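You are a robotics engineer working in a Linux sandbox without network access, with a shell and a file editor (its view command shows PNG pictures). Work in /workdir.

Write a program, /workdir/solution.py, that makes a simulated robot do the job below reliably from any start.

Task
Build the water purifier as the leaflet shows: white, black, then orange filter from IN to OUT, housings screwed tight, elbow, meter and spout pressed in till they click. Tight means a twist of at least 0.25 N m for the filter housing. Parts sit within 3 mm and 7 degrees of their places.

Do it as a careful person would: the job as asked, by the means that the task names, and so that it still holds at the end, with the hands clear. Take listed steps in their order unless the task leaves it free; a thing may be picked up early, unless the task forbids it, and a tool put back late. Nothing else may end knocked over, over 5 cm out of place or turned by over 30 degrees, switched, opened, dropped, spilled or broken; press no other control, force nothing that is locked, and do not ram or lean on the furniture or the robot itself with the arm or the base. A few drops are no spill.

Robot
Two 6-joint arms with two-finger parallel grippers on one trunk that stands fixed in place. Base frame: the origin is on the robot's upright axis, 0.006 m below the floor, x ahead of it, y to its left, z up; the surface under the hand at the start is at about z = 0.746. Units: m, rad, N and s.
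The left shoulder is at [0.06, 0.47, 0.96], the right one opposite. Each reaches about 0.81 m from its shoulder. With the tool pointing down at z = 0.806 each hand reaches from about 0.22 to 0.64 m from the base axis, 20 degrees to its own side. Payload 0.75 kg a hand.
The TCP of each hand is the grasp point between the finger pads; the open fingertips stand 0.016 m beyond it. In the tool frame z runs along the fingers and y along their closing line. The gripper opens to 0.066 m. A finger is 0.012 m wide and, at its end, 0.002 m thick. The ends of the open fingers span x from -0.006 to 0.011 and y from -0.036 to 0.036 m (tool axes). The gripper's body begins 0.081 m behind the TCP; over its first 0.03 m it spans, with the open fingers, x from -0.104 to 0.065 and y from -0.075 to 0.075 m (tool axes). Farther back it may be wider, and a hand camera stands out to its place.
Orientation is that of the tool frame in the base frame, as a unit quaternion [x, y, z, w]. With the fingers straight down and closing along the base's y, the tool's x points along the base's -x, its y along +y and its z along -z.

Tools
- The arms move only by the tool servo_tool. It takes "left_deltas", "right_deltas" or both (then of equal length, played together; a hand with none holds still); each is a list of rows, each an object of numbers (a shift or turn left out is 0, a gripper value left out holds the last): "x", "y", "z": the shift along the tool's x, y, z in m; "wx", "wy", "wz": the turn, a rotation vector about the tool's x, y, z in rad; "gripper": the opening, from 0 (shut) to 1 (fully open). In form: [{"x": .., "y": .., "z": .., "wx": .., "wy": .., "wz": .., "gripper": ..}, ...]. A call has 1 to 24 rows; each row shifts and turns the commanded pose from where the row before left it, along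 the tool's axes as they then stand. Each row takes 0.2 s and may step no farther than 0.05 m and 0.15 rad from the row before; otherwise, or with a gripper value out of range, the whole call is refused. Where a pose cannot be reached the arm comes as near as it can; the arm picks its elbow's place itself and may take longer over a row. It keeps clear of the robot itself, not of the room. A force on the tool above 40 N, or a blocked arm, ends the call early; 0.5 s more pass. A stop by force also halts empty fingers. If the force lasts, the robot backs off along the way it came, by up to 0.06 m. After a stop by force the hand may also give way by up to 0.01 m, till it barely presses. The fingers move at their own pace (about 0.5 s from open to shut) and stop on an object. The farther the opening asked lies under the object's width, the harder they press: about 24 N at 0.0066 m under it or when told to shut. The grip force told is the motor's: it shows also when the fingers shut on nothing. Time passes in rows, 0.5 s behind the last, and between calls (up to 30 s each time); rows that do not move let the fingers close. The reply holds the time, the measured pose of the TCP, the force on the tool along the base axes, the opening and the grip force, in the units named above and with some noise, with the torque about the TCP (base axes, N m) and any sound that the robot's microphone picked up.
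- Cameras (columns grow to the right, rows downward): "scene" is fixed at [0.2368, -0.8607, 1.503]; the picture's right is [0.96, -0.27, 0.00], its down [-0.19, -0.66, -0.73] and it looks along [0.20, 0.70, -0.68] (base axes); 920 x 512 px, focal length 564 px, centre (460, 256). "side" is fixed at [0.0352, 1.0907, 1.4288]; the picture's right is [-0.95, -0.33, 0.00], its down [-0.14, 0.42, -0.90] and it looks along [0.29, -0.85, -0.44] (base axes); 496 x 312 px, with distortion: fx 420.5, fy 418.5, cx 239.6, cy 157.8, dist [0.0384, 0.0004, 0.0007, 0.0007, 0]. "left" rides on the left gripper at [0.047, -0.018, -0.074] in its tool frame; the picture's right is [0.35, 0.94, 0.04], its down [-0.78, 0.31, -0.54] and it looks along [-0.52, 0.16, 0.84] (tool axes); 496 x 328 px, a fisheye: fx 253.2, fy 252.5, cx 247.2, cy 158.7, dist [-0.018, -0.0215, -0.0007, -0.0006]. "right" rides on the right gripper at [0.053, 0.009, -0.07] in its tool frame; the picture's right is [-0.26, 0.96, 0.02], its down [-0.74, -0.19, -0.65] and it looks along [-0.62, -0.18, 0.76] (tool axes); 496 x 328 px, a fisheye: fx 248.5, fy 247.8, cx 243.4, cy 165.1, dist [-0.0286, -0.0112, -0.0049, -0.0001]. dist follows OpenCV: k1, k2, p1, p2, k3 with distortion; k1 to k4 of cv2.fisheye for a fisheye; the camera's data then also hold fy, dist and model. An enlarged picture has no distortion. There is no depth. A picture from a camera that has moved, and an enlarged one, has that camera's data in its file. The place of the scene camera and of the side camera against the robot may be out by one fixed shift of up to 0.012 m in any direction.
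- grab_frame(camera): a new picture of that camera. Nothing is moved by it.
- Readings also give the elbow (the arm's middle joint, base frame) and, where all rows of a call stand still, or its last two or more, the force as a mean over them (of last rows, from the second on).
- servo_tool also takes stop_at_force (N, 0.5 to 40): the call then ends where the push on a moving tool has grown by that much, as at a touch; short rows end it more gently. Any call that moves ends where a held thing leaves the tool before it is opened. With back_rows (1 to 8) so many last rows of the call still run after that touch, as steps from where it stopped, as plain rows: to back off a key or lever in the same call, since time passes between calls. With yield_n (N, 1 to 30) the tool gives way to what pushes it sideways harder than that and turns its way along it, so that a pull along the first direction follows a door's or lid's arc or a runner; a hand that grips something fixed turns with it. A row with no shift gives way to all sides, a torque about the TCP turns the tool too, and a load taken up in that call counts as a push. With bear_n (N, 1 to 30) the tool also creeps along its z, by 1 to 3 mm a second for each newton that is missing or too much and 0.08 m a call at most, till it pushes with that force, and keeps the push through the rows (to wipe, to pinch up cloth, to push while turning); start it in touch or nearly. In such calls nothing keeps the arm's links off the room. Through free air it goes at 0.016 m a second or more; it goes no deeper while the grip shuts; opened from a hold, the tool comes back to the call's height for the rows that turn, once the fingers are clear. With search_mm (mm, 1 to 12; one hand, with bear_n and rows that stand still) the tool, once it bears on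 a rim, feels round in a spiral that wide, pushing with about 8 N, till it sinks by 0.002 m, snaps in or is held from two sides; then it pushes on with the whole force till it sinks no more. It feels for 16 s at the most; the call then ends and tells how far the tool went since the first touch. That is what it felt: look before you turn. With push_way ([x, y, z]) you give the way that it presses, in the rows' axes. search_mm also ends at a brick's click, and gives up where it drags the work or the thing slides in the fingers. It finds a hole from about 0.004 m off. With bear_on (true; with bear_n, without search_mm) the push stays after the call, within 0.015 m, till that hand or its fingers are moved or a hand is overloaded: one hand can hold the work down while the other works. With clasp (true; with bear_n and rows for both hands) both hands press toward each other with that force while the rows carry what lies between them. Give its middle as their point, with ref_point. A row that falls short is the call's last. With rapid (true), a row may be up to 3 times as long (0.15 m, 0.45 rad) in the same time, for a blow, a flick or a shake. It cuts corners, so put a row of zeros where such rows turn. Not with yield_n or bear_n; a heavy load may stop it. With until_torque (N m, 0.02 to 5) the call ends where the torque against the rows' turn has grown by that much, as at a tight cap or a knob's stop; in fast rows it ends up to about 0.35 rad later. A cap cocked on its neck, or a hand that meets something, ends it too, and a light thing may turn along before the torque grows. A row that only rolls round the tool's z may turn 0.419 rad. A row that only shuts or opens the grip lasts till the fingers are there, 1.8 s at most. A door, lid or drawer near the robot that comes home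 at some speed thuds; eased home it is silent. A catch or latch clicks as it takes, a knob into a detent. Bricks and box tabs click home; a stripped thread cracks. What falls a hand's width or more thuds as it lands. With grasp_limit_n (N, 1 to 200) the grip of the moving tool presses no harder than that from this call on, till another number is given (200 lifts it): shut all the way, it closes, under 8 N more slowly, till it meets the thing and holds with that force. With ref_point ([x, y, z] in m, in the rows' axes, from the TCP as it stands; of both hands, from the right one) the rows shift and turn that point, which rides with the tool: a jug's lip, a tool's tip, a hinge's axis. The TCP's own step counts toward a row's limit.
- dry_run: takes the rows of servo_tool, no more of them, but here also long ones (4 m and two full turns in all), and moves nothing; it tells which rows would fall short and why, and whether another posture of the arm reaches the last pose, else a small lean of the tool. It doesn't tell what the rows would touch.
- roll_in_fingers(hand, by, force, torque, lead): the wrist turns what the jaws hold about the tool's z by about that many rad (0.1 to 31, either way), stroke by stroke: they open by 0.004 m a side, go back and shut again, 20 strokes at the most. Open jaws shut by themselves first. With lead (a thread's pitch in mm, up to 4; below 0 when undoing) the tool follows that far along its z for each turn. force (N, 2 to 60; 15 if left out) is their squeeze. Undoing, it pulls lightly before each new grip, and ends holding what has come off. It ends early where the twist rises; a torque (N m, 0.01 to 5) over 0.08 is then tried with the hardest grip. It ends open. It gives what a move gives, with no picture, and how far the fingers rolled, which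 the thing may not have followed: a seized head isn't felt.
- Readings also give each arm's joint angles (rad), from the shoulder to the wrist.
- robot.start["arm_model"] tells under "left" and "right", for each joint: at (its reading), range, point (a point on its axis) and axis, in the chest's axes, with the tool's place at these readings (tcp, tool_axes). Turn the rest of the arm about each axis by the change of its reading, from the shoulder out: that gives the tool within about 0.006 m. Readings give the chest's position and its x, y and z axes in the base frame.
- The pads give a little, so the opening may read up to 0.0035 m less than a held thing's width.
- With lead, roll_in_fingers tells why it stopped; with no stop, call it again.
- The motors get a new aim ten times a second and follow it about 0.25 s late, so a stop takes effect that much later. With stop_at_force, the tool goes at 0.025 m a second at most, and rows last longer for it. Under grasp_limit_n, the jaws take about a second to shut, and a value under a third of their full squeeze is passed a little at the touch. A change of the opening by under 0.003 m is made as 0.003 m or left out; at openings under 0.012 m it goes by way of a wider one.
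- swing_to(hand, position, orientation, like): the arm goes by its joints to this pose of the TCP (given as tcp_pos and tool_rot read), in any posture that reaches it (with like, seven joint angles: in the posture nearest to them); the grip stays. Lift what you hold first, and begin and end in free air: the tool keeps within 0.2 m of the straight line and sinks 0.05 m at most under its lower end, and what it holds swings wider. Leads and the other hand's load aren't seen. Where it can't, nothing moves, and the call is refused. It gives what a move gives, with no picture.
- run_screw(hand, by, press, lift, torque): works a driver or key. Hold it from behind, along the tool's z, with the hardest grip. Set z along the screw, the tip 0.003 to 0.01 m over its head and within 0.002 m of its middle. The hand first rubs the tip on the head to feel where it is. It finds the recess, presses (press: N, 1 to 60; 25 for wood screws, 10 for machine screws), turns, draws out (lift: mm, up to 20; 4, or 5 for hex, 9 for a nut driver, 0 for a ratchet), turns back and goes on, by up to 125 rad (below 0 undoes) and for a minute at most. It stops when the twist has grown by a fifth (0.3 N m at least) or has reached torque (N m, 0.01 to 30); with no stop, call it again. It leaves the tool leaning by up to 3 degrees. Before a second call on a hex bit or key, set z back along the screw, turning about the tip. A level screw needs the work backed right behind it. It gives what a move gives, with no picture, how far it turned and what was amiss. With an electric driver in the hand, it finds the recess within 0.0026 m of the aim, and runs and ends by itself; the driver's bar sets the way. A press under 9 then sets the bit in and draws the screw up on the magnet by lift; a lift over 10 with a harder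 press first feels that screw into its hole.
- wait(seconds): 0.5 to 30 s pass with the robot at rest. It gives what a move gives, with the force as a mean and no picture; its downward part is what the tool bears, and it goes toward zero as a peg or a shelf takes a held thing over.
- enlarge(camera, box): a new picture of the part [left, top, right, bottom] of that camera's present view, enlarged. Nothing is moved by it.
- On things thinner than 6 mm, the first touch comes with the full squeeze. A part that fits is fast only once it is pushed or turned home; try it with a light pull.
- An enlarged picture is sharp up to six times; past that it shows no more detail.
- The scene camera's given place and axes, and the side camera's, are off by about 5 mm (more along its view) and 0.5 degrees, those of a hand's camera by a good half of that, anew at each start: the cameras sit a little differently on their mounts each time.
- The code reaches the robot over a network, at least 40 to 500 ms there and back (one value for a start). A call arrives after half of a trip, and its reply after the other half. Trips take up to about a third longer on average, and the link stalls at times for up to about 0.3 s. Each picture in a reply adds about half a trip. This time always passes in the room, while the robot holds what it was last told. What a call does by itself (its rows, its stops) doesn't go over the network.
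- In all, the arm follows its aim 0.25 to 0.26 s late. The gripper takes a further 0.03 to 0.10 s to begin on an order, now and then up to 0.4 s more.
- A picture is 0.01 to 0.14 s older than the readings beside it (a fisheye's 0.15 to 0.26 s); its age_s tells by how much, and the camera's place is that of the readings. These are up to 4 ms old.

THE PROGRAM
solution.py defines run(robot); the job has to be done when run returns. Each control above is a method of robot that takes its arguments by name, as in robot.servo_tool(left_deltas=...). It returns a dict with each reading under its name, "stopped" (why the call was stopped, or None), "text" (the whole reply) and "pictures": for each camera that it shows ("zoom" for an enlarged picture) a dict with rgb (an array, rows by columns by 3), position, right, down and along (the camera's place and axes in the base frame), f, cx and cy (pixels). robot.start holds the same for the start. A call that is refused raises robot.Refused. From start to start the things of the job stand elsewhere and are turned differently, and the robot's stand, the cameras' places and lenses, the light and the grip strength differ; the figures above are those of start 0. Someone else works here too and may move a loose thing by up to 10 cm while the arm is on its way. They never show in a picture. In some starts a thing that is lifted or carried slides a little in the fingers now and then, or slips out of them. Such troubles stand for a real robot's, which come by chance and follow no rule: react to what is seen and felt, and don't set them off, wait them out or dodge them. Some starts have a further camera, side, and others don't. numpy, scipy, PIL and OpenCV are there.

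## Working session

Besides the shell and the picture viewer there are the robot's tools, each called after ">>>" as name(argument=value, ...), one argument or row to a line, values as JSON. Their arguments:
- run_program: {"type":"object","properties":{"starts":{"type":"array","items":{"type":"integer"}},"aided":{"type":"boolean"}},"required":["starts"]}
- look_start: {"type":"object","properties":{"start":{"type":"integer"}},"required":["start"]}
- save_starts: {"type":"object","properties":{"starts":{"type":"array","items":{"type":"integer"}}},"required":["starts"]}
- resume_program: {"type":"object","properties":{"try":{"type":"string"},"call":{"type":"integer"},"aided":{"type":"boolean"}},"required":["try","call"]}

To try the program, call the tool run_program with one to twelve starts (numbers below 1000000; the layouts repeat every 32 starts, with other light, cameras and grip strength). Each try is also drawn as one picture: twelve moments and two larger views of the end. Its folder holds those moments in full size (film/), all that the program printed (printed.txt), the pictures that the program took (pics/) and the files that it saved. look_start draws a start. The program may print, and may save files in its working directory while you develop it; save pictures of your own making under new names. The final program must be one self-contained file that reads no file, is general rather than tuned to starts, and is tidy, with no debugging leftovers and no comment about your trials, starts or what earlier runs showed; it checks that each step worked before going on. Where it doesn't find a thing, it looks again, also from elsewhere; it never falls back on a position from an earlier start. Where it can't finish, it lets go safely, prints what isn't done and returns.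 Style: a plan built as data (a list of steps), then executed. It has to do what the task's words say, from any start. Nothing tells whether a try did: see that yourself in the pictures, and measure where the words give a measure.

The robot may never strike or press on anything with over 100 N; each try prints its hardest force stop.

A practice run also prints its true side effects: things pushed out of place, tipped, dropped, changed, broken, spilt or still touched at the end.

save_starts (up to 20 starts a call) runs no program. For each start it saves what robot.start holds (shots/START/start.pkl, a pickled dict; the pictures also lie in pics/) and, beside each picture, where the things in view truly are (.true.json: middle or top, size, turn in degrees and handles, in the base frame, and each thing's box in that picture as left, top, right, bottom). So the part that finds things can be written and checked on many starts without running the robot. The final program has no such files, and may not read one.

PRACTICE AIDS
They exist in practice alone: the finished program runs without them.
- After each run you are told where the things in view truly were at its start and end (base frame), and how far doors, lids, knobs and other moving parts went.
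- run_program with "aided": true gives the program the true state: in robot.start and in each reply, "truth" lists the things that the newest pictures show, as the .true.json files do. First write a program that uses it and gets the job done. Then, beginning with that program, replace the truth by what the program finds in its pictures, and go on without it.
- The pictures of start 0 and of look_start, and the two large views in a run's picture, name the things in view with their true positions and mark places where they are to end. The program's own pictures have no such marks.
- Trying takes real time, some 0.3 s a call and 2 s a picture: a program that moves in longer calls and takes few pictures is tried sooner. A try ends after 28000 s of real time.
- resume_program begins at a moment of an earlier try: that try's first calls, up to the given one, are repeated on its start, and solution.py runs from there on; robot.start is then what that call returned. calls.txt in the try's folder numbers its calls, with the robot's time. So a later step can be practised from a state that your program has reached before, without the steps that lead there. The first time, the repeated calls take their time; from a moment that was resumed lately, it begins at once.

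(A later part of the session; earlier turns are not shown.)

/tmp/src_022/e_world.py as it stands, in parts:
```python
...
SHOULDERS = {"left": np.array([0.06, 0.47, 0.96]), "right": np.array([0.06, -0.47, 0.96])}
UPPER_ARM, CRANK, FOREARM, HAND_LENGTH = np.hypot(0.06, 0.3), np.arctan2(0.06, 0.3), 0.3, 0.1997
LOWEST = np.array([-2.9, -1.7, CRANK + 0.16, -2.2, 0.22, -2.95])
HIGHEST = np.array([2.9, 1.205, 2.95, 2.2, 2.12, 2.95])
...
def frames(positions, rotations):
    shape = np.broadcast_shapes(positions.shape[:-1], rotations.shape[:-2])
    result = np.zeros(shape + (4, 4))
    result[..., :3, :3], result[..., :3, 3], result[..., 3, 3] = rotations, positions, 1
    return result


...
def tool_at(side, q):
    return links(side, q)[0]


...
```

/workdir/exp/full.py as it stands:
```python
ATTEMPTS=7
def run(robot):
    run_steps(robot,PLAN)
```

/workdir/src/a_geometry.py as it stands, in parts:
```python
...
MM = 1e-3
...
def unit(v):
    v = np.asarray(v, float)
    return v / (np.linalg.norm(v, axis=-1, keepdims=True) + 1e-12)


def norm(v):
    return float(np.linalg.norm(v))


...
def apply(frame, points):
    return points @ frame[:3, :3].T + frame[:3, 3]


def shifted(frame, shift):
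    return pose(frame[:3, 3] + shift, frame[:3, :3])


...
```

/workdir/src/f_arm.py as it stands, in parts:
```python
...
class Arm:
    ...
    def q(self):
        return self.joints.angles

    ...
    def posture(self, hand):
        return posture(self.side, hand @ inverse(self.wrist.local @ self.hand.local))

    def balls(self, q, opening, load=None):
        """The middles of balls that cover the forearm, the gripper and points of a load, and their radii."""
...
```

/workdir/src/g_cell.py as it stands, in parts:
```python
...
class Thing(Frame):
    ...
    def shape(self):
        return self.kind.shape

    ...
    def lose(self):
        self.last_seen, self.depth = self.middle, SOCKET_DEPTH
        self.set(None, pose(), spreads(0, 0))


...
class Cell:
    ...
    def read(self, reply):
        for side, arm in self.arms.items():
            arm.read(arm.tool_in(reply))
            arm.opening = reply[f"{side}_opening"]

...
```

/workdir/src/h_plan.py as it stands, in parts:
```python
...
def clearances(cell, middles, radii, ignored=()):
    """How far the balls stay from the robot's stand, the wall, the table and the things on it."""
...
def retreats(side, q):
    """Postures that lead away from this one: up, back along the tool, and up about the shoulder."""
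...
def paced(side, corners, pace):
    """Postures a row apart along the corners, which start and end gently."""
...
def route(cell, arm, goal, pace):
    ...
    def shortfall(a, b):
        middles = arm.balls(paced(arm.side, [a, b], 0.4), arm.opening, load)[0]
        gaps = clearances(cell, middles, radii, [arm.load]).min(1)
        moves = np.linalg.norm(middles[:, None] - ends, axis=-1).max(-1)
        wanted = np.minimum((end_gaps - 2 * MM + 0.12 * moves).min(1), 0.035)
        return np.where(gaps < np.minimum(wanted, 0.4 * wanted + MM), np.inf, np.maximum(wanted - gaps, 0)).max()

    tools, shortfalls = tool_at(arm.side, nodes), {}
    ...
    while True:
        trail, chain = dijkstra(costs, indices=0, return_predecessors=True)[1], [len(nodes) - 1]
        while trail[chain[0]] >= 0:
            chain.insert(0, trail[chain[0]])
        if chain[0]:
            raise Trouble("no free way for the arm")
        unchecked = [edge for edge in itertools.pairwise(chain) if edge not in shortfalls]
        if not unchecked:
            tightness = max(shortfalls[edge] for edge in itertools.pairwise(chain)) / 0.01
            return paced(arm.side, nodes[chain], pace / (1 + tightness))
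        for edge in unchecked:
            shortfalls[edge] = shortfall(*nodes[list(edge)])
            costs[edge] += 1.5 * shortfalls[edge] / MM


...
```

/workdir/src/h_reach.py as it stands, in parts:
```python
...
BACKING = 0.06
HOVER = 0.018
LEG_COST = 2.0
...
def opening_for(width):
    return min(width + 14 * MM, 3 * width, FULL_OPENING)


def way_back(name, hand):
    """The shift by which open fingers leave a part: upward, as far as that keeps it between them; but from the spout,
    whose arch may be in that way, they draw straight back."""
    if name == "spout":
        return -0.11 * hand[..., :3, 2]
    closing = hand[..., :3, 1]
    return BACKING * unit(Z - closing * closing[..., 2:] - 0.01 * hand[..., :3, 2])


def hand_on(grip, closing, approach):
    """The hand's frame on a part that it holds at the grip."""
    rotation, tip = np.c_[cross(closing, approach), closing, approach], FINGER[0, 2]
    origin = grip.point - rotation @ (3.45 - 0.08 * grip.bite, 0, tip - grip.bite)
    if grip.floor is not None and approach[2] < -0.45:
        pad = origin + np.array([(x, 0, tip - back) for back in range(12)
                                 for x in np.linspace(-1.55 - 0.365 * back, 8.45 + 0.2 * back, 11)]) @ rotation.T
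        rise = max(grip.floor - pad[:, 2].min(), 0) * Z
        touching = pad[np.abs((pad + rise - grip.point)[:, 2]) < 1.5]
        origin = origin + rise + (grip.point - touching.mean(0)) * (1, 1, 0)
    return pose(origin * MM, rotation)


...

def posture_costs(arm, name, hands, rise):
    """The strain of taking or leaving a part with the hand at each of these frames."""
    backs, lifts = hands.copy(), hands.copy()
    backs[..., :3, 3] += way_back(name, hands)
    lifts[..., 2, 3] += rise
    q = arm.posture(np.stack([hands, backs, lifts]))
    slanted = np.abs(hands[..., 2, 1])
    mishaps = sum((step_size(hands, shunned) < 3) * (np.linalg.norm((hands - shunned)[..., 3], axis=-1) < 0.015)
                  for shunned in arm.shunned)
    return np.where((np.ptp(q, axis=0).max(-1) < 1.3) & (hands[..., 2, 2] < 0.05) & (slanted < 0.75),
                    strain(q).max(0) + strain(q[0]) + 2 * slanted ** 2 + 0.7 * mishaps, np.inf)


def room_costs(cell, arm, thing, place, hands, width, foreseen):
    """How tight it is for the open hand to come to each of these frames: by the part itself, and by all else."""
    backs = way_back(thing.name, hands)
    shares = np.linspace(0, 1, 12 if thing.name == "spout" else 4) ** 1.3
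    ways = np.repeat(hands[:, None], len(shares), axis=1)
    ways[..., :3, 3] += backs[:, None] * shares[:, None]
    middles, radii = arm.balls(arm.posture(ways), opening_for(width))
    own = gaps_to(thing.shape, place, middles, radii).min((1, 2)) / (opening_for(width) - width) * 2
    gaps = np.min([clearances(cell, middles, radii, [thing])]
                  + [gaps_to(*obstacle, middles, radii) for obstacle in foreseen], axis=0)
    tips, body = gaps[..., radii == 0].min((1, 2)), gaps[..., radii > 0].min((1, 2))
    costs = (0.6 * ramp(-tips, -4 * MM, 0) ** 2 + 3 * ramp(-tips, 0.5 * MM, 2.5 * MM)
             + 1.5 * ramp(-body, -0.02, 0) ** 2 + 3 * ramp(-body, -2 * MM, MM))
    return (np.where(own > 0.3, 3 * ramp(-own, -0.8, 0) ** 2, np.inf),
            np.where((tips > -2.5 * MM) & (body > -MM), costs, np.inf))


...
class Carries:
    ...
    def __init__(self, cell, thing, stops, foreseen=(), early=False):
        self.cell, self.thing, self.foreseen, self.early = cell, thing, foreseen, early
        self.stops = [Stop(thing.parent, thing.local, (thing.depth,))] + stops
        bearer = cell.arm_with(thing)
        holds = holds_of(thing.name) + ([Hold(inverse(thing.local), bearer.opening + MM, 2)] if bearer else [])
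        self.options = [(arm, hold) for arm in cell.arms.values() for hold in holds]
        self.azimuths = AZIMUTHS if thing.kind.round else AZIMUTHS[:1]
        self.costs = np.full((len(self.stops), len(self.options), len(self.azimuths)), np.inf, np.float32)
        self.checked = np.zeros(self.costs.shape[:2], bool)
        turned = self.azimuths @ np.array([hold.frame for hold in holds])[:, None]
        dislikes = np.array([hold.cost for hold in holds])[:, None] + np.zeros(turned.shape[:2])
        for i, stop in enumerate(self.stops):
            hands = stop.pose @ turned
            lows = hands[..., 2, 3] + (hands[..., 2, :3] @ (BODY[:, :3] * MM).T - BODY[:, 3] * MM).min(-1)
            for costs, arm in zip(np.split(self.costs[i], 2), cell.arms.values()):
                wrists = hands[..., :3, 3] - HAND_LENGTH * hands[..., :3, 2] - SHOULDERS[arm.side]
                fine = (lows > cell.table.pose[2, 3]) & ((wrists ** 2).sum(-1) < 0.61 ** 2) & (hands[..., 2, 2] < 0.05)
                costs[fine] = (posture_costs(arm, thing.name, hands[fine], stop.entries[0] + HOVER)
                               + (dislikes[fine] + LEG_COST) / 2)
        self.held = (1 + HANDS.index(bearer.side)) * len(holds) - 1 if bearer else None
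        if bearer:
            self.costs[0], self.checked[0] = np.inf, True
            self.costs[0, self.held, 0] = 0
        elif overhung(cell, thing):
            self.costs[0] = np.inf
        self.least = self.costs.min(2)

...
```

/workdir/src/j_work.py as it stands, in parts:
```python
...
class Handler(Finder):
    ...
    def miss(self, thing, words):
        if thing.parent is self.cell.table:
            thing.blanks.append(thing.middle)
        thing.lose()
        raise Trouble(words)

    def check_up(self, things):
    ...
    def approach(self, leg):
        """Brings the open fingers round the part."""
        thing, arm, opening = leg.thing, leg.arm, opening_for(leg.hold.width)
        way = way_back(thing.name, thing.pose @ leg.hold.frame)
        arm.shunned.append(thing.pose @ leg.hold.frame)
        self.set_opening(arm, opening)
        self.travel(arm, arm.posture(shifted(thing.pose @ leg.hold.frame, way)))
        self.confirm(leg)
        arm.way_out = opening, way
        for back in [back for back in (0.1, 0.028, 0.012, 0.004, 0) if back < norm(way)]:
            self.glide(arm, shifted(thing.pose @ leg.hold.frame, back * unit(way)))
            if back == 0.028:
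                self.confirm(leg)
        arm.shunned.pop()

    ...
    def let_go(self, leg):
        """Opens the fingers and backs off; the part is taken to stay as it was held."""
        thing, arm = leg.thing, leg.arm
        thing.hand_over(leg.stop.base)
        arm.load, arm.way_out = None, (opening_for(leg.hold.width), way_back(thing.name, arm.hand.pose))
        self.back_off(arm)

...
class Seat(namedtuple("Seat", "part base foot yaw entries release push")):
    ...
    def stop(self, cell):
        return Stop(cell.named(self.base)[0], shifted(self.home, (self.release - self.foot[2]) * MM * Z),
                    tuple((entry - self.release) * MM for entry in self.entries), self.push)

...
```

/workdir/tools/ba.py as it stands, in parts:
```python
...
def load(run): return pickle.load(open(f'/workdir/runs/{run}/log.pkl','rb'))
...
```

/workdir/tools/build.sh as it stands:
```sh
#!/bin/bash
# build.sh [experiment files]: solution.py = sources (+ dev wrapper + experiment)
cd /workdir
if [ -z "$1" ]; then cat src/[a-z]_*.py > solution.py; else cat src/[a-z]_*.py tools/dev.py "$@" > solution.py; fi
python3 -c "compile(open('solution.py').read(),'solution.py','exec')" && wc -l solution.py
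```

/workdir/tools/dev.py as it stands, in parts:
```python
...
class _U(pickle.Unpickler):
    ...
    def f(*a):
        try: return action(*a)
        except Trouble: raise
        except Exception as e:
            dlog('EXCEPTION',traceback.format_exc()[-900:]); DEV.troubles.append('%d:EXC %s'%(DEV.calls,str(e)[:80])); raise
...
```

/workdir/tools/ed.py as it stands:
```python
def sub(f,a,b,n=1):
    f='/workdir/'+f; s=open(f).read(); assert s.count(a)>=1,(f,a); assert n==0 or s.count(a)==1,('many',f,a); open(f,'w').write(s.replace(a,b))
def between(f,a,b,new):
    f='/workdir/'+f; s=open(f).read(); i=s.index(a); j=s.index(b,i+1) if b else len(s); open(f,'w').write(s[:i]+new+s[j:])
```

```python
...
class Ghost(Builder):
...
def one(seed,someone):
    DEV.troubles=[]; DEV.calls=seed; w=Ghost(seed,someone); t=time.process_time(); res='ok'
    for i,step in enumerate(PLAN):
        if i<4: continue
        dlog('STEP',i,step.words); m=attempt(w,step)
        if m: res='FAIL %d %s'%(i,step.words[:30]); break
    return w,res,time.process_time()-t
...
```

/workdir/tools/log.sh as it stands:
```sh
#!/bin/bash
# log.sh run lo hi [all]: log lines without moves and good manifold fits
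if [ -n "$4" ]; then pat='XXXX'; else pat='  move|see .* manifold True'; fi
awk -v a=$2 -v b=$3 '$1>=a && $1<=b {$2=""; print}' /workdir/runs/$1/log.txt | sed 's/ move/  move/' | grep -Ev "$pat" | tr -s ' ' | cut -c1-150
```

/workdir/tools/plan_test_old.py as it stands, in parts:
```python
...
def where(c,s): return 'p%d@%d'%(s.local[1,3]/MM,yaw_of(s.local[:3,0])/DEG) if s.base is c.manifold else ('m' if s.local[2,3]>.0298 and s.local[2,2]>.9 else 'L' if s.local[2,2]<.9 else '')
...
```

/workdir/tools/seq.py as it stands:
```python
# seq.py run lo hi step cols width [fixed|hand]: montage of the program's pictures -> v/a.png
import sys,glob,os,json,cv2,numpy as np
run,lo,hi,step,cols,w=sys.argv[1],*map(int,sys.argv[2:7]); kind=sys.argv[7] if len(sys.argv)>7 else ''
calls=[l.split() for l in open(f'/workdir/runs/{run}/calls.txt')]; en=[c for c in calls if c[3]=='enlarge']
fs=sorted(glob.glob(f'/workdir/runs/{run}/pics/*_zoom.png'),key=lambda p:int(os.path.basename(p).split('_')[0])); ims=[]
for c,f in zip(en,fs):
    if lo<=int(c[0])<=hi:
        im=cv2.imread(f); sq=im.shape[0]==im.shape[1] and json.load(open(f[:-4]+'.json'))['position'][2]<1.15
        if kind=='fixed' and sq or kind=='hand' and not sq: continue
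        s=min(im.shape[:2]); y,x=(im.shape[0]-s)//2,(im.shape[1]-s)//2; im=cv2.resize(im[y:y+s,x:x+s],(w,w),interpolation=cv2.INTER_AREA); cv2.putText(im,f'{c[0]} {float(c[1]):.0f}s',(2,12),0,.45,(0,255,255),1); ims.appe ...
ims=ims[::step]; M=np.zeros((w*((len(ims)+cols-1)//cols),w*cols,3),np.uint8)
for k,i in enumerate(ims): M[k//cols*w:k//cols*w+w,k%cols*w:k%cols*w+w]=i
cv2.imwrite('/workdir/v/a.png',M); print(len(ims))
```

View /workdir/v/a.png

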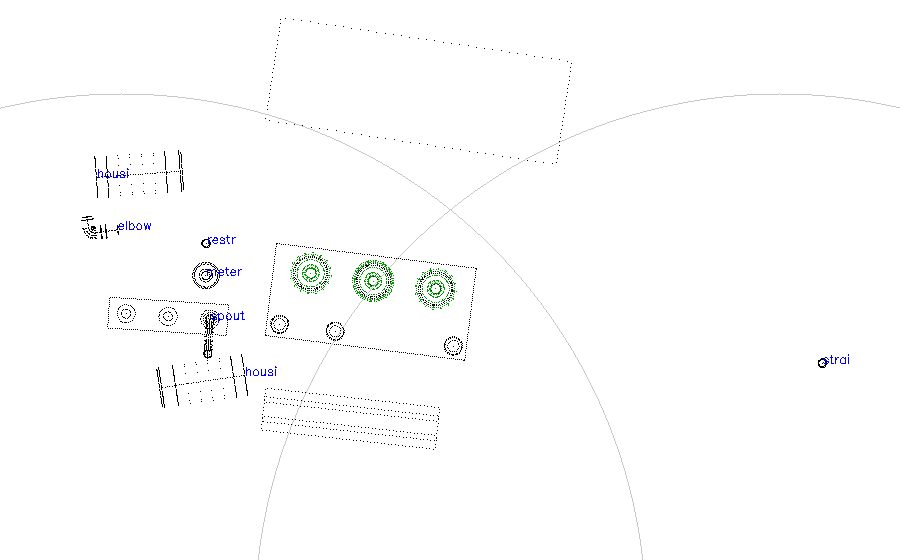

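```bash
cd /workdir && cat > /tmp/t.py <<'EOF'
import sys; seed=int(sys.argv[1]); sys.argv=sys.argv[:1]
exec(open('/workdir/tools/ghost.py').read())
ATTEMPTS=3
_f=Ghost.follow
def follow(s,arm,path,push=None,**o):
    n=len(s.near); q=arm.q.copy(); r=_f(s,arm,path,push,**o)
    if len(s.near)>n:
        print(s.near[n:],arm.side,arm.opening,arm.way_out,len(path)); load = apply(arm.load.local, arm.load.shape.skin) if arm.load else None
        for qq in [q]+list(path):
            m,rr=arm.balls(qq,arm.opening,load); g=clearances(s.cell,m,rr,[arm.load]); print(tool_at(arm.side,qq)[:3,3].round(3)*1000,'%.0f(%d)'%(g.min()/MM,g.argmin()),end=' ')
        print(); sys.exit()
    return r
Ghost.follow=follow
one(seed,.5)
EOF
python3 /tmp/t.py 5; tail -4 /tmp/off/log.txt;  python3 /tmp/t.py 25; tail -4 /tmp/off/log.txt
```

```text
['travel/None/housing/tip -9', 'travel/None/plug/tip 1'] right 0.026000000000000002 None 15
[575. -30. 890.] -9(2) [576. -29. 910.] -9(59) [568. -35. 925.] 3(59) [553. -48. 916.] -1(63) [536. -62. 908.] 15(63) [517. -78. 899.] 40(0) [496. -96. 891.] 40(0) [ 473. -115.  882.] 40(0) [ 448. -136.  874.] 40(0) [ 422. -159.  866.] 40(0) [ 393. -184.  858.] 40(0) [ 363. -210.  850.] 40(0) [ 333. -237.  843.] 40(0) [ 302. -264.  836.] 40(0) [ 284. -281.  833.] 40(0) [ 278. -286.  831.] 40(0) 
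   5    0.0       at [  0. -90.  18.  -0.  -0.  10.]
   5    0.0       at [  0. -90.  11.   0.   0.  10.]
   5    0.0 STEP 21 put the strainer into IN
   5    0.0 LEG strainer 4.1 0.8s right  tilt 5>5 w12 from [ 274.4 -285.9  755. ] to [314.4   8.6   0. ] yaw -90 False
['travel/elbow/spout/tip -1'] left 0.032 (0.047, array([-0. ,  0. ,  0.1])) 34
[372. 102. 804.] -1(42) [370. 105. 820.] -1(30) [366. 111. 851.] 7(6) [370. 106. 883.] 14(7) [373. 101. 915.] 35(162) [375.  99. 947.] 40(0) [375.  99. 980.] 40(0) [ 373.  101. 1013.] 40(0) [ 376.  101. 1017.] 40(0) [ 382.   99. 1007.] 40(0) [389.  97. 998.] 40(0) [394.  94. 989.] 40(0) [400.  91. 981.] 40(0) [406.  88. 973.] 40(0) [411.  84. 966.] 40(0) [415.  80. 959.] 40(0) [420.  76. 953.] 40(0) [424.  71. 947.] 40(0) [428.  66. 941.] 40(0) [431.  60. 935.] 40(0) [434.  54. 930.] 40(0) [437.  47. 925.] 40(0) [438.  40. 920.] 40(0) [440.  32. 916.] 40(0) [441.  24. 911.] 40(0) [441.  16. 906.] 40(0) [441.   7. 902.] 40(0) [440.  -2. 898.] 40(0) [438. -11. 893.] 40(0) [436. -21. 888.] 39(136) [433. -31. 884.] 32(136) [429. -41. 879.] 26(138) [424. -51. 874.] 21(141) [421. -57. 871.] 19(141) [420. -59. 870.] 18(136) 
  25    0.0       at [ -78. -125.   31.   -0.   -0.  110.]
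  25    0.0 STEP 23 click the elbow into IN
  25    0.0 LEG elbow 6.3 0.2s left  tilt 17>70 w33 from [378.3  91.5 755.9] to [-78. 125.  24.] yaw -90 False
  25    0.0 LEG elbow 5.2 0.2s left held tilt 17>70 w33 from [378.3  91.5 789.9] to [-78. 125.  24.] yaw -90 False
```

```bash
cd /workdir && cat > /tmp/e.py <<'EOF'
exec(open('/workdir/tools/ed.py').read())
between('src/h_reach.py','def way_back(','def hand_on(','''def way_back(thing, place, hand):
    """The shift by which open fingers leave a part at that place: up past its top, as far as that keeps it between
    them; but from the spout, whose arch may be in that way, they draw straight back."""
    if thing.name == "spout":
        return -0.11 * hand[..., :3, 2]
    closing, top = hand[..., :3, 1], apply(place, thing.shape.skin)[:, 2].max()
    length = np.maximum(top + 0.022 - hand[..., 2:3, 3], BACKING)
    return length * unit(Z - closing * closing[..., 2:] - 0.01 * hand[..., :3, 2])


''')
sub('src/h_reach.py','''def posture_costs(arm, name, hands, rise):
    """The strain of taking or leaving a part with the hand at each of these frames."""
    backs, lifts = hands.copy(), hands.copy()
    backs[..., :3, 3] += way_back(name, hands)
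    lifts[..., 2, 3] += rise
''','''def posture_costs(arm, thing, stop, hands):
    """The strain of taking or leaving a part at the stop with the hand at each of these frames."""
    backs, lifts = hands.copy(), hands.copy()
    backs[..., :3, 3] += way_back(thing, stop.pose, hands)
    lifts[..., 2, 3] += stop.entries[0] + HOVER
''')
sub('src/h_reach.py','backs = way_back(thing.name, hands)','backs = way_back(thing, place, hands)')
sub('src/h_reach.py','''(posture_costs(arm, thing.name, hands[fine], stop.entries[0] + HOVER)
                               + (dislikes[fine] + LEG_COST) / 2)''','''posture_costs(arm, thing, stop, hands[fine]) + (dislikes[fine] + LEG_COST) / 2''')
sub('src/j_work.py','way_back(thing.name, thing.pose @ leg.hold.frame)','way_back(thing, thing.pose, thing.pose @ leg.hold.frame)')
sub('src/j_work.py','(opening_for(leg.hold.width), way_back(thing.name, arm.hand.pose))','(opening_for(leg.hold.width), way_back(thing, thing.pose, arm.hand.pose))')
sub('src/j_work.py','''        thing.lose()
        arm.way_out = opening_for(arm.opening + MM), way_back(thing.name, arm.hand.pose)
''','''        arm.way_out = opening_for(arm.opening + MM), way_back(thing, thing.pose, arm.hand.pose)
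        thing.lose()
''')
sub('src/h_plan.py','''        return np.where(gaps < np.minimum(wanted, 0.4 * wanted + MM), np.inf, np.maximum(wanted - gaps, 0)).max()
''','''        narrow = gaps < np.minimum(wanted, 0.4 * wanted + MM)
        return np.where(gaps < np.minimum(wanted, 3 * MM), np.inf, np.maximum(wanted - gaps, 0) + 0.1 * narrow).max()
''')
sub('src/h_plan.py','''            tightness = max(shortfalls[edge] for edge in itertools.pairwise(chain)) / 0.01
            return paced(arm.side, nodes[chain], pace / (1 + tightness))''','''            tightness = max(shortfalls[edge] for edge in itertools.pairwise(chain)) / 0.01
            return paced(arm.side, nodes[chain], pace / min(1 + tightness, 5))''')
EOF
python3 /tmp/e.py; grep -n "def skin" -A12 src/b_shape.py;  (timeout 560 python3 tools/ghost.py 0 20 0.5 > /tmp/g0.txt 2>&1 & timeout 560 python3 tools/ghost.py 20 40 0.5 > /tmp/g1.txt 2>&1; wait; cat /tmp/g0.txt /tmp/g1.txt | cut -c1-330)
```

```text
113:    def skin(self):
114-        """Points all over the round solids."""
115-        return np.vstack([ring_of(centre, rod[6], unit(rod[3:6] - rod[:3]), 12 if rod[6] > 4 * MM else 4)
116-                          for rod in self.rods
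117-                          for centre in np.linspace(rod[:3], rod[3:6], 2 + int(norm(rod[3:6] - rod[:3]) / 0.02))])
118-
119-    @functools.cached_property
120-    def spot_normals(self):
121-        spots, ways = self.spots[:, :3], 1.5 * MM * np.eye(3)
122-        return unit(np.stack([self.distance(spots + way) - self.distance(spots - way) for way in ways], 1))
123-
124-    @functools.cached_property
125-    def chief_colour(self):
0 ok 23 [95, 35, 125] 69s  
1 FAIL 18 screw a housing tight over the 14 [105] 28s {'no free way for arm': 4, 'housing needs another hold': 1, 'housing was not found': 1} 
2 ok 21 [95, 75, 135] 33s  
3 ok 22 [115, 65, 165] 37s {'SOMEONE moved white filter': 1} 
4 ok 24 [21, 55, 55] 66s  
5 ok 23 [45, 105, 45] 29s {'SOMEONE moved plug': 1} 
6 ok 24 [85, 45, 115] 62s  
7 ok 23 [85, 115, 45] 32s  
8 ok 23 [115, 155, 85] 48s {'SOMEONE moved housing': 1} 
9 ok 23 [55, 21, 75] 38s  
10 ok 23 [75, 21, 105] 34s  
11 ok 20 [85, 95, 115] 38s  
20 ok 20 [85, 75, 135] 38s {'SOMEONE moved strainer': 1} 
21 ok 22 [21, 85, 65] 71s  
22 ok 22 [115, 45, 165] 35s  
23 ok 24 [35, 75, 75] 29s  
24 ok 23 [85, 75, 115] 74s  
25 ok 22 [165, 95, 165] 46s {'SOMEONE moved plug': 1} ['travel/elbow/spout/tip -1']
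26 ok 22 [95, 35, 145] 66s  
27 ok 21 [75, 35, 105] 30s  
28 ok 24 [65, 95, 21] 37s  
29 ok 21 [95, 95, 125] 28s {'SOMEONE moved housing': 1} 
30 ok 22 [85, 75, 135] 29s  
31 ok 25 [95, 55, 105] 30s  
32 ok 21 [55, 85, 115] 30s {'SOMEONE moved housing': 1} 
```

```bash
cd /workdir && cat > /tmp/e.py <<'EOF'
exec(open('/workdir/tools/ed.py').read())
between('src/h_plan.py','def retreats(','def paced(','''def retreats(side, q):
    """Postures that lead away from this one: up, back along the tool, aside, and up about the shoulder."""
    start, postures = tool_at(side, q), [q]
    shifts = [rise * Z - back * start[:3, 2] for rise, back
              in ((0.04, 0), (0.09, 0), (0.15, 0), (0.22, 0), (0.015, 0.04), (0.07, 0.07), (0.14, 0.12))]
    for shift in shifts + [0.04 * (Z + way) for way in (X, Y, -X, -Y)]:
        wrist = apply(start, -HAND_LENGTH * Z) + shift - SHOULDERS[side]
        tool = shifted(start, shift - unit(wrist) * max(norm(wrist) - 0.6, 0))
        postures.append(np.clip(posture(side, tool), np.minimum(LOWEST, q), np.maximum(HIGHEST, q)))
    return postures + [angles - (0, 0.25, 0, 0, 0, 0) for angles in postures[:8:2]]


''')
EOF
python3 /tmp/e.py; (timeout 560 python3 tools/ghost.py 1 2 0.5 > /tmp/g0.txt 2>&1; timeout 500 python3 tools/ghost.py 12 20 0.5 >> /tmp/g0.txt 2>&1 ) & timeout 560 python3 tools/ghost.py 33 60 0.5 > /tmp/g1.txt 2>&1; wait; cat /tmp/g0.txt /tmp/g1.txt | cut -c1-330
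```

```text
1 ok 24 [105, 125, 55] 47s  
12 ok 24 [105, 155, 75] 46s {'SOMEONE moved plug': 1} 
13 ok 24 [55, 95, 21] 40s {'SOMEONE moved plug': 1} 
14 ok 23 [55, 55, 95] 70s  ['travel/None/spout/tip -2']
15 ok 24 [75, 105, 55] 46s {'SOMEONE moved elbow': 1} 
16 ok 21 [55, 55, 105] 42s {'SOMEONE moved black filter': 1} 
17 ok 22 [85, 35, 115] 35s  
18 ok 22 [65, 105, 85] 42s {'SOMEONE moved white filter': 1} ['travel/housi/spout/tip -3']
19 ok 23 [95, 135, 55] 45s  
33 ok 21 [55, 105, 105] 39s {'SOMEONE moved meter': 1} 
34 ok 22 [115, 165, 85] 42s {'SOMEONE moved meter': 1} ['travel/housi/spout/tip -3']
35 ok 23 [75, 85, 95] 79s {'SOMEONE moved housing': 1} 
36 ok 22 [95, 95, 125] 42s {'SOMEONE moved orange filter': 1} 
37 ok 21 [45, 75, 85] 38s {'SOMEONE moved plug': 1} 
38 ok 23 [105, 55, 135] 56s {'SOMEONE moved housing': 1} 
39 ok 23 [45, 65, 95] 102s  
40 ok 21 [45, 95, 65] 77s {'SOMEONE moved meter': 1} 
41 ok 22 [45, 75, 35] 24s  
42 ok 22 [45, 55, 95] 50s  
```

```bash
cd /workdir && (python3 /tmp/t.py 18 | cut -c1-700 & python3 /tmp/t.py 34 | cut -c1-700; wait); python3 /tmp/t.py 14 | cut -c1-1200
```

```text
['travel/housi/spout/tip -3'] left 0.0576 (0.066, array([-0. ,  0. ,  0.1])) 28
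[371. 315. 813.] -3(73) [373. 322. 827.] -1(241) [375. 339. 855.] 15(193) [379. 335. 886.] 19(242) [381. 328. 918.] 34(243) [380. 321. 950.] 40(0) [376. 315. 981.] 40(0) [384. 306. 984.] 40(0) [394. 297. 984.] 40(0) [406. 286. 985.] 40(0) [419. 274. 986.] 40(0) [432. 259. 989.] 40(0) [445. 243. 993.] 40(0) [457. 224. 999.] 40(0) [ 469.  203. 1006.] 40(0) [ 480.  180. 1015.] 40(0) [ 488.  154. 1026.] 40(0) [ 494.  127. 1038.] 40(0) [ 496.   99. 1052.] 40(0) [ 496.   70. 1067.] 40(0) [ 491.   42. 1083.] 40(0) [ 484.   15. 1099.] 40(0) [ 473.  -11. 1116.] 40(0) [ 459.  -35. 1133.] 40(0) [ 474.  -42. 1109.] 40(0) [ 490.  -47. 1081.] 40(0) [ 506.  -50. 1053.] 40(0) [ 514.  -51. 1035.] 29(219) [ 5
['travel/housi/spout/tip -3'] left 0.0576 (0.066, array([-0. , -0. ,  0.1])) 26
[367. 317. 815.] -3(73) [371. 312. 830.] -3(63) [378. 303. 860.] 6(235) [383. 296. 892.] 20(234) [385. 290. 923.] 40(0) [384. 286. 955.] 40(0) [382. 283. 988.] 40(0) [ 377.  282. 1020.] 40(0) [ 382.  276. 1034.] 40(0) [ 397.  264. 1034.] 40(0) [ 410.  250. 1036.] 40(0) [ 423.  235. 1038.] 40(0) [ 436.  219. 1042.] 40(0) [ 447.  201. 1046.] 40(0) [ 456.  183. 1051.] 40(0) [ 464.  162. 1057.] 40(0) [ 471.  141. 1064.] 40(0) [ 476.  119. 1072.] 40(0) [ 478.   96. 1079.] 40(0) [ 479.   72. 1088.] 40(0) [ 477.   47. 1096.] 40(0) [ 472.   22. 1105.] 40(0) [ 466.   -3. 1114.] 40(0) [ 467.   -5. 1082.] 40(0) [ 467.   -5. 1049.] 40(0) [ 466.   -4. 1030.] 31(214) [ 466.   -4. 1024.] 26(217) 
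['travel/None/spout/tip -2'] left 0.047 None 27
[ -26.  705. 1100.] 40(0) [ -12.  716. 1093.] 40(0) [  18.  735. 1080.] 40(0) [  52.  750. 1066.] 40(0) [  91.  760. 1053.] 40(0) [ 131.  764. 1041.] 40(0) [ 171.  762. 1030.] 40(0) [ 211.  755. 1019.] 40(0) [ 250.  742. 1009.] 40(0) [ 286.  724. 1000.] 40(0) [321. 702. 990.] 40(0) [352. 675. 981.] 40(0) [380. 645. 973.] 40(0) [404. 611. 964.] 40(0) [424. 575. 955.] 40(0) [439. 538. 947.] 40(0) [450. 498. 939.] 40(0) [457. 457. 931.] 40(0) [459. 416. 922.] 40(0) [457. 375. 914.] 40(0) [450. 335. 906.] 40(0) [439. 295. 897.] 40(0) [424. 257. 889.] 40(0) [405. 220. 880.] 26(83) [382. 186. 871.] 15(61) [378. 170. 853.] 14(62) [393. 175. 833.] -2(62) [397. 178. 827.] -2(74) 
```

```bash
cd /workdir && tools/build.sh exp/full.py && awk 'length>120' src/*.py
```

```text
2815 solution.py
```

>>> run_program(
  starts=[28,60,63,55,59,47],
)

```text
start 28: the program ran to its end; ended at 1844 s after 1164 calls; force stops 0; side effects: none; picture: runs/033_start28/film.png
truly, at the start (base frame, m): sealing ring middle [0.354, -0.079, 0.748], turned -108.0 degrees; white filter middle [0.65, -0.209, 0.779], turned 87.0 degrees; filter plug middle [0.513, -0.417, 0.74], turned -66.0 degrees; sealing ring middle [0.357, -0.169, 0.748], turned 92.0 degrees; black filter middle [0.545, -0.452, 0.779], turned 108.0 degrees; filter plug middle [0.43, -0.388, 0.74], turned -58.0 degrees; sealing ring middle [0.359, -0.259, 0.748], turned 94.0 degrees; orange filter middle [0.394, -0.514, 0.779], turned -123.0 degrees; filter plug middle [0.639, -0.373, 0.74], turned -87.0 degrees; inlet strainer middle [0.328, -0.009, 0.741], turned 24.0 degrees; flow restrictor middle [0.535, -0.636, 0.741], turned 134.0 degrees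; filter housing middle [0.649, 0.048, 0.762], turned -31.0 degrees; filter housing middle [0.342, 0.157, 0.762], turned -135.0 degrees; filter housing middle [0.436, 0.325, 0.762], turned 159.0 degrees; inlet elbow middle [0.595, 0.257, 0.742], turned 18.0 degrees; pressure meter middle [0.517, -0.016, 0.759], turned -46.0 degrees
truly, at the end (base frame, m): sealing ring middle [0.547, -0.087, 0.764], turned -84.0 degrees; white filter middle [0.546, -0.087, 0.826], turned 104.0 degrees; filter plug middle [0.543, -0.177, 0.874], turned 114.0 degrees; sealing ring middle [0.544, -0.177, 0.764], turned 169.0 degrees; black filter middle [0.544, -0.177, 0.826], turned -113.0 degrees; filter plug middle [0.546, -0.088, 0.874], turned 132.0 degrees; sealing ring middle [0.542, -0.267, 0.764], turned -148.0 degrees; orange filter middle [0.542, -0.267, 0.826], turned -96.0 degrees; filter plug middle [0.542, -0.267, 0.874], turned 10.0 degrees; inlet strainer middle [0.469, -0.05, 0.771], turned 31.0 degrees; flow restrictor middle [0.462, -0.3, 0.771], turned -73.0 degrees; filter housing middle [0.542, -0.267, 0.828], turned 108.0 degrees; filter housing middle [0.544, -0.177, 0.828], turned 108.0 degrees; filter housing middle [0.546, -0.087, 0.828], turned 95.0 degrees; inlet elbow middle [0.469, -0.043, 0.809], turned -91.0 degrees; pressure meter middle [0.467, -0.13, 0.785], turned 2.0 degrees
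DONE 90:something held right arm up|1000:meter is not where it was|1013:meter is not where it was|1037:meter needs another hold
calls 1164 pics 304 sim 1843s cpu 109s mem 292MB

start 60: the program ran to its end; ended at 1762 s after 1158 calls; force stops 0; side effects: none; picture: runs/033_start60/film.png
truly, at the start (base frame, m): sealing ring middle [0.354, -0.079, 0.748], turned -108.0 degrees; white filter middle [0.65, -0.209, 0.779], turned 87.0 degrees; filter plug middle [0.513, -0.417, 0.74], turned -66.0 degrees; sealing ring middle [0.357, -0.169, 0.748], turned 92.0 degrees; black filter middle [0.545, -0.452, 0.779], turned 108.0 degrees; filter plug middle [0.43, -0.387, 0.74], turned -58.0 degrees; sealing ring middle [0.359, -0.259, 0.748], turned 94.0 degrees; orange filter middle [0.394, -0.514, 0.779], turned -123.0 degrees; filter plug middle [0.639, -0.373, 0.74], turned -87.0 degrees; inlet strainer middle [0.328, -0.009, 0.741], turned 24.0 degrees; flow restrictor middle [0.535, -0.636, 0.741], turned 134.0 degrees; filter housing middle [0.649, 0.048, 0.762], turned -31.0 degrees; filter housing middle [0.342, 0.157, 0.762], turned -135.0 degrees; filter housing middle [0.435, 0.325, 0.762], turned 159.0 degrees; inlet elbow middle [0.595, 0.257, 0.742], turned 18.0 degrees; pressure meter middle [0.517, -0.016, 0.759], turned -46.0 degrees
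truly, at the end (base frame, m): sealing ring middle [0.546, -0.087, 0.764], turned -95.0 degrees; white filter middle [0.546, -0.087, 0.826], turned 104.0 degrees; filter plug middle [0.544, -0.177, 0.874], turned 173.0 degrees; sealing ring middle [0.544, -0.177, 0.764], turned 8.0 degrees; black filter middle [0.544, -0.177, 0.826], turned -114.0 degrees; filter plug middle [0.546, -0.087, 0.874], turned 135.0 degrees; sealing ring middle [0.542, -0.267, 0.764], turned 153.0 degrees; orange filter middle [0.543, -0.266, 0.826], turned -106.0 degrees; filter plug middle [0.544, -0.267, 0.874], turned -149.0 degrees; inlet strainer middle [0.469, -0.05, 0.771], turned 49.0 degrees; filter housing middle [0.542, -0.267, 0.828], turned 87.0 degrees; filter housing middle [0.544, -0.177, 0.828], turned -19.0 degrees; filter housing middle [0.546, -0.087, 0.828], turned 110.0 degrees; inlet elbow middle [0.469, -0.043, 0.809], turned -91.0 degrees; pressure meter middle [0.467, -0.13, 0.785], turned 2.0 degrees; outlet spout middle [0.44, -0.3, 0.841], turned -89.0 degrees
DONE 1013:meter is not where it was
calls 1158 pics 303 sim 1762s cpu 105s mem 288MB

start 63: the program ran to its end; ended at 2201 s after 1352 calls; force stops 0; side effects: none; picture: runs/033_start63/film.png
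truly, at the start (base frame, m): sealing ring middle [0.329, 0.085, 0.754], turned -81.0 degrees; white filter middle [0.245, -0.275, 0.785], turned 161.0 degrees; filter plug middle [0.573, -0.178, 0.746], turned 115.0 degrees; sealing ring middle [0.313, -0.004, 0.754], turned 75.0 degrees; black filter middle [0.424, -0.319, 0.785], turned -152.0 degrees; filter plug middle [0.655, -0.434, 0.746], turned -65.0 degrees; sealing ring middle [0.297, -0.092, 0.754], turned 79.0 degrees; orange filter middle [0.396, -0.232, 0.785], turned 158.0 degrees; filter plug middle [0.583, 0.047, 0.746], turned -57.0 degrees; inlet strainer middle [0.469, -0.33, 0.747], turned 22.0 degrees; flow restrictor middle [0.265, -0.174, 0.747], turned -62.0 degrees; filter housing middle [0.53, 0.156, 0.767], turned 148.0 degrees; filter housing middle [0.469, 0.279, 0.767], turned 5.0 degrees; filter housing middle [0.491, 0.389, 0.767], turned 5.0 degrees; inlet elbow middle [0.378, 0.421, 0.747], turned 172.0 degrees; pressure meter middle [0.634, 0.213, 0.759], turned -170.0 degrees
truly, at the end (base frame, m): sealing ring middle [0.498, 0.052, 0.77], turned -141.0 degrees; white filter middle [0.498, 0.051, 0.832], turned 65.0 degrees; filter plug middle [0.498, 0.05, 0.88], turned 78.0 degrees; sealing ring middle [0.49, -0.038, 0.77], turned 98.0 degrees; black filter middle [0.489, -0.037, 0.831], turned 41.0 degrees; filter plug middle [0.489, -0.038, 0.879], turned 28.0 degrees; sealing ring middle [0.479, -0.127, 0.77], turned 172.0 degrees; orange filter middle [0.48, -0.127, 0.831], turned -167.0 degrees; inlet strainer middle [0.425, 0.095, 0.777], turned 87.0 degrees; flow restrictor middle [0.398, -0.154, 0.777], turned 133.0 degrees; filter housing middle [0.489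, -0.038, 0.834], turned 74.0 degrees; filter housing middle [0.499, 0.052, 0.834], turned -177.0 degrees; filter housing middle [0.48, -0.127, 0.834], turned 175.0 degrees; inlet elbow middle [0.426, 0.102, 0.814], turned -98.0 degrees; pressure meter middle [0.562, 0.222, 0.759], turned -24.0 degrees; outlet spout middle [0.328, 0.182, 0.801], turned -82.0 degrees
FAILED 25 click the meter into its port 418:housing needs another hold|449:plug was hemmed in|980:meter is not where it was|1038:meter was not found|1102:meter was not found|1161:meter was not found|1225:meter was not found|1285:meter was not found|1349:meter was not found
calls 1352 pics 480 sim 2200s cpu 193s mem 225MB

start 55: the program ran to its end; ended at 2052 s after 1308 calls; force stops 0; side effects: none; picture: runs/033_start55/film.png
truly, at the start (base frame, m): sealing ring middle [0.342, 0.241, 0.759], turned -59.0 degrees; white filter middle [0.637, -0.255, 0.79], turned 170.0 degrees; filter plug middle [0.723, -0.191, 0.751], turned -103.0 degrees; sealing ring middle [0.361, 0.153, 0.759], turned 102.0 degrees; black filter middle [0.416, -0.261, 0.79], turned -165.0 degrees; filter plug middle [0.575, -0.149, 0.751], turned 45.0 degrees; sealing ring middle [0.38, 0.067, 0.759], turned -77.0 degrees; orange filter middle [0.502, -0.268, 0.79], turned -144.0 degrees; filter plug middle [0.429, -0.073, 0.751], turned -80.0 degrees; inlet strainer middle [0.512, -0.177, 0.751], turned 98.0 degrees; flow restrictor middle [0.468, 0.338, 0.751], turned 96.0 degrees; filter housing middle [0.53, 0.41, 0.772], turned 100.0 degrees; filter housing middle [0.645, 0.169, 0.772], turned 55.0 degrees; filter housing middle [0.544, 0.563, 0.772], turned -127.0 degrees; inlet elbow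 middle [0.433, 0.567, 0.752], turned -50.0 degrees; pressure meter middle [0.547, 0.307, 0.756], turned 70.0 degrees
truly, at the end (base frame, m): sealing ring middle [0.546, 0.128, 0.775], turned -146.0 degrees; white filter middle [0.539, 0.217, 0.836], turned -45.0 degrees; filter plug middle [0.553, 0.038, 0.884], turned -88.0 degrees; sealing ring middle [0.538, 0.218, 0.775], turned 106.0 degrees; black filter middle [0.546, 0.128, 0.836], turned 62.0 degrees; filter plug middle [0.547, 0.128, 0.884], turned 118.0 degrees; sealing ring middle [0.552, 0.038, 0.775], turned -152.0 degrees; orange filter middle [0.553, 0.038, 0.836], turned -17.0 degrees; filter plug middle [0.539, 0.217, 0.884], turned -104.0 degrees; inlet strainer middle [0.457, 0.247, 0.781], turned 112.0 degrees; flow restrictor middle [0.478, -0.003, 0.781], turned -158.0 degrees; filter housing middle [0.538, 0.218, 0.839], turned 105.0 degrees; filter housing middle [0.546, 0.128, 0.839], turned -17.0 degrees; filter housing middle [0.553, 0.038, 0.839], turned -167.0 degrees; inlet elbow middle [0.457, 0.253, 0.819], turned -85.0 degrees; pressure meter middle [0.464, 0.166, 0.795], turned 24.0 degrees
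DONE 270:white filter is not where it was
calls 1308 pics 336 sim 2052s cpu 114s mem 279MB

start 59: the program ran to its end; ended at 2076 s after 1250 calls; force stops 0; side effects: none; picture: runs/033_start59/film.png
truly, at the start (base frame, m): sealing ring middle [0.32, 0.0, 0.753], turned 79.0 degrees; white filter middle [0.295, -0.332, 0.784], turned -42.0 degrees; filter plug middle [0.488, -0.338, 0.745], turned 15.0 degrees; sealing ring middle [0.303, -0.088, 0.753], turned 82.0 degrees; black filter middle [0.493, -0.565, 0.784], turned -35.0 degrees; filter plug middle [0.542, -0.234, 0.745], turned -48.0 degrees; sealing ring middle [0.287, -0.177, 0.753], turned -96.0 degrees; orange filter middle [0.413, -0.446, 0.784], turned 144.0 degrees; filter plug middle [0.356, -0.362, 0.745], turned -28.0 degrees; inlet strainer middle [0.453, -0.308, 0.745], turned 77.0 degrees; flow restrictor middle [0.536, 0.042, 0.745], turned -134.0 degrees; filter housing middle [0.524, 0.122, 0.766], turned 1.0 degrees; filter housing middle [0.691, 0.199, 0.766], turned 172.0 degrees; filter housing middle [0.479, 0.363, 0.766], turned 78.0 degrees; inlet elbow middle [0.607, 0.128, 0.745], turned -176.0 degrees; pressure meter middle [0.291, 0.386, 0.757], turned -140.0 degrees
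truly, at the end (base frame, m): sealing ring middle [0.478, -0.075, 0.769], turned 63.0 degrees; white filter middle [0.481, 0.016, 0.83], turned 165.0 degrees; filter plug middle [0.481, 0.017, 0.878], turned 166.0 degrees; sealing ring middle [0.48, 0.015, 0.769], turned -60.0 degrees; black filter middle [0.479, -0.074, 0.83], turned -147.0 degrees; filter plug middle [0.479, -0.074, 0.878], turned -69.0 degrees; sealing ring middle [0.478, -0.165, 0.769], turned 12.0 degrees; orange filter middle [0.477, -0.164, 0.83], turned -97.0 degrees; filter plug middle [0.477, -0.164, 0.878], turned 42.0 degrees; inlet strainer middle [0.402, 0.051, 0.775], turned -141.0 degrees; flow restrictor middle [0.399, -0.198, 0.775], turned -169.0 degrees; filter housing middle [0.48, 0.016, 0.833], turned 90.0 degrees; filter housing middle [0.477, -0.164, 0.833], turned 169.0 degrees; filter housing middle [0.479, -0.074, 0.833], turned 99.0 degrees; inlet elbow middle [0.403, 0.059, 0.813], turned -93.0 degrees; pressure meter middle [0.401, -0.028, 0.789], turned 80.0 degrees
DONE 348:plug is not where it was|516:housing did not go down into its place|1002:elbow did not go down into its place|1018:elbow did not go down into its place
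calls 1250 pics 321 sim 2075s cpu 128s mem 287MB

start 47: the program ran to its end; ended at 1499 s after 1039 calls; force stops 0; side effects: none; picture: runs/033_start47/film.png
truly, at the start (base frame, m): sealing ring middle [0.299, 0.082, 0.751], turned -100.0 degrees; white filter middle [0.614, -0.364, 0.782], turned 16.0 degrees; filter plug middle [0.562, -0.014, 0.743], turned 115.0 degrees; sealing ring middle [0.282, -0.002, 0.751], turned -106.0 degrees; black filter middle [0.411, -0.435, 0.782], turned 148.0 degrees; filter plug middle [0.294, -0.178, 0.743], turned -138.0 degrees; sealing ring middle [0.264, -0.094, 0.751], turned 77.0 degrees; orange filter middle [0.409, -0.208, 0.782], turned 20.0 degrees; filter plug middle [0.264, -0.249, 0.743], turned -16.0 degrees; inlet strainer middle [0.307, -0.287, 0.743], turned 21.0 degrees; flow restrictor middle [0.595, 0.371, 0.743], turned 39.0 degrees; filter housing middle [0.498, 0.245, 0.764], turned -74.0 degrees; filter housing middle [0.431, 0.496, 0.764], turned -166.0 degrees; filter housing middle [0.704, 0.432, 0.764], turned 5.0 degrees; inlet elbow middle [0.347, 0.374, 0.744], turned -161.0 degrees; pressure meter middle [0.693, 0.282, 0.755], turned -85.0 degrees
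truly, at the end (base frame, m): sealing ring middle [0.462, 0.11, 0.767], turned -105.0 degrees; white filter middle [0.462, 0.11, 0.828], turned -1.0 degrees; filter plug middle [0.446, -0.069, 0.876], turned -172.0 degrees; sealing ring middle [0.454, 0.02, 0.767], turned -1.0 degrees; black filter middle [0.454, 0.02, 0.828], turned -69.0 degrees; filter plug middle [0.462, 0.11, 0.876], turned 147.0 degrees; sealing ring middle [0.446, -0.069, 0.767], turned -133.0 degrees; orange filter middle [0.446, -0.069, 0.828], turned -57.0 degrees; filter plug middle [0.454, 0.02, 0.876], turned -82.0 degrees; inlet strainer middle [0.387, 0.152, 0.773], turned -47.0 degrees; flow restrictor middle [0.365, -0.097, 0.773], turned 54.0 degrees; filter housing middle [0.454, 0.02, 0.831], turned 87.0 degrees; filter housing middle [0.462, 0.11, 0.831], turned 95.0 degrees; filter housing middle [0.446, -0.07, 0.831], turned 167.0 degrees; inlet elbow middle [0.388, 0.159, 0.811], turned -95.0 degrees; pressure meter middle [0.38, 0.072, 0.787], turned -21.0 degrees
DONE 
calls 1039 pics 267 sim 1499s cpu 89s mem 281MB
```

```bash
cd /workdir && tools/log.sh 033_start63 972 1040 | cut -c1-160 | head -50; grep -n "meter" runs/033_start63/log.txt | head; tools/log.sh 033_start63 395 470 | grep -v " see \| at "
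```

```text
973 see left elbow True e0.85 c0.57 s0.71 [-0.4 -0.2 1.3 -0.4 -1.3 1.8]
976 see left elbow True e0.87 c0.74 s0.76 [-0.2 0.7 0.2 -0.9 -0.9 -0. ]
976 SEEN elbow True [-78.1 124.9 21.1 0.3 -0.4 88.7]
976 STEP 24 bring the spout over early if the meter would bar its way
976 LEG spout 4.6 3.0s left tilt 49>50 w12 from [374.3 172.4 801.1] to [ -78. -125. 24.] yaw 180 True
976 STEP 25 click the meter into its port
976 LEG meter 2.1 0.0s left tilt 30>30 w38 from [635. 206. 759.9] to [-78. 45. 3.] yaw 20 True
980 see left meter False e0.00 c0.10 s1.00 [0. 0. 0. 0. 0. 0.]
980 TROUBLE the meter is not where it was
983 search left meter 0/1 0.5s
988 search left meter 0/1 0.4s
996 search scene meter 0/1 1.0s
1007 search side meter 0/1 0.9s
1011 search left meter 0/1 1.0s
1014 search left meter 0/1 0.9s
1017 search left meter 0/1 1.2s
1021 search left meter 0/1 0.6s
1027 search right meter 0/1 0.9s
1031 search right meter 0/1 0.9s
1034 search right meter 0/1 1.0s
1038 search right meter 0/1 0.7s
1038 LOCATED meter False [635. 206. 759.9]
1038 TROUBLE the meter was not found
14:  25    8.9   search scene meter 1/1 0.2s
208: 183  274.9 LEG meter 2.1 0.0s left  tilt 30>30 w38 from [635.3 205.9 759.8] to [-78.  45.   3.] yaw 50 True
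661: 488  729.5 LEG meter 2.1 0.0s left  tilt 30>30 w38 from [635.8 205.5 759.7] to [-78.  45.   3.] yaw 50 True
1295: 976 1645.1 STEP 24 bring the spout over early if the meter would bar its way
1297: 976 1645.1 STEP 25 click the meter into its port
1298: 976 1645.1 LEG meter 2.1 0.0s left  tilt 30>30 w38 from [635.  206.  759.9] to [-78.  45.   3.] yaw 20 True
1300: 980 1660.5    see left meter False e0.00 c0.10 s1.00 [0. 0. 0. 0. 0. 0.]
1301: 980 1660.5 TROUBLE the meter is not where it was
1303: 983 1664.2   search left meter 0/1 0.5s
1305: 988 1679.5   search left meter 0/1 0.4s
399 CLOSED housing op 55.8 of 57.0 [ 2.1 1.6 2.5 0.2 0.4 -0.3]
404 INHAND housing [ 0.2 -0. -0.1 0. -0.1 0. ]
408 INHAND housing [-0.1 -0. 0.1 0.1 -0.1 -0.1]
418 SEEN housing True [115.1 175. -29.7 -0. 0. -56.3]
418 TROUBLE the housing needs another hold
418 LEG plug inf 1.3s
421 LEG plug 5.0 0.8s left tilt 50>50 w24 from [582.5 41.3 746.4] to [ 0. 0. 86.5] yaw -10 True
430 CLOSED housing op 57.4 of 58.6 [ 0.2 0.5 -0.1 -0. 0.2 -0. ]
435 INHAND housing [-0.6 -0.1 -0.3 0.2 -0.4 -0. ]
439 INHAND housing [ 0. 0. -0. -0. 0. 0.]
449 SEEN housing True [-148.4 -157.4 -29.9 0. -0. -73.2]
449 TROUBLE the plug was hemmed in
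449 LEG plug 5.2 0.9s left tilt 50>50 w24 from [582.6 41. 746.7] to [ 0. 0. 86.5] yaw -10 True
458 CLOSED plug op 22.4 of 24.0 [-3.2 2.5 -1.4 -0.2 -0.7 -0.6]
463 INHAND plug [-0.2 -0.1 0. 3.3 0.9 -0. ]
463 LEG plug 2.8 0.0s left held tilt 51>47 w23 from [585.6 41.3 778.6] to [ 0. 0. 86.5] yaw -10 True
468 INHAND plug [ 0.7 -1.7 -0.6 0.3 0.1 0. ]
```

```bash
cd /workdir && python3 tools/seq.py 033_start63 978 1000 1 5 300
```

```text
13
```

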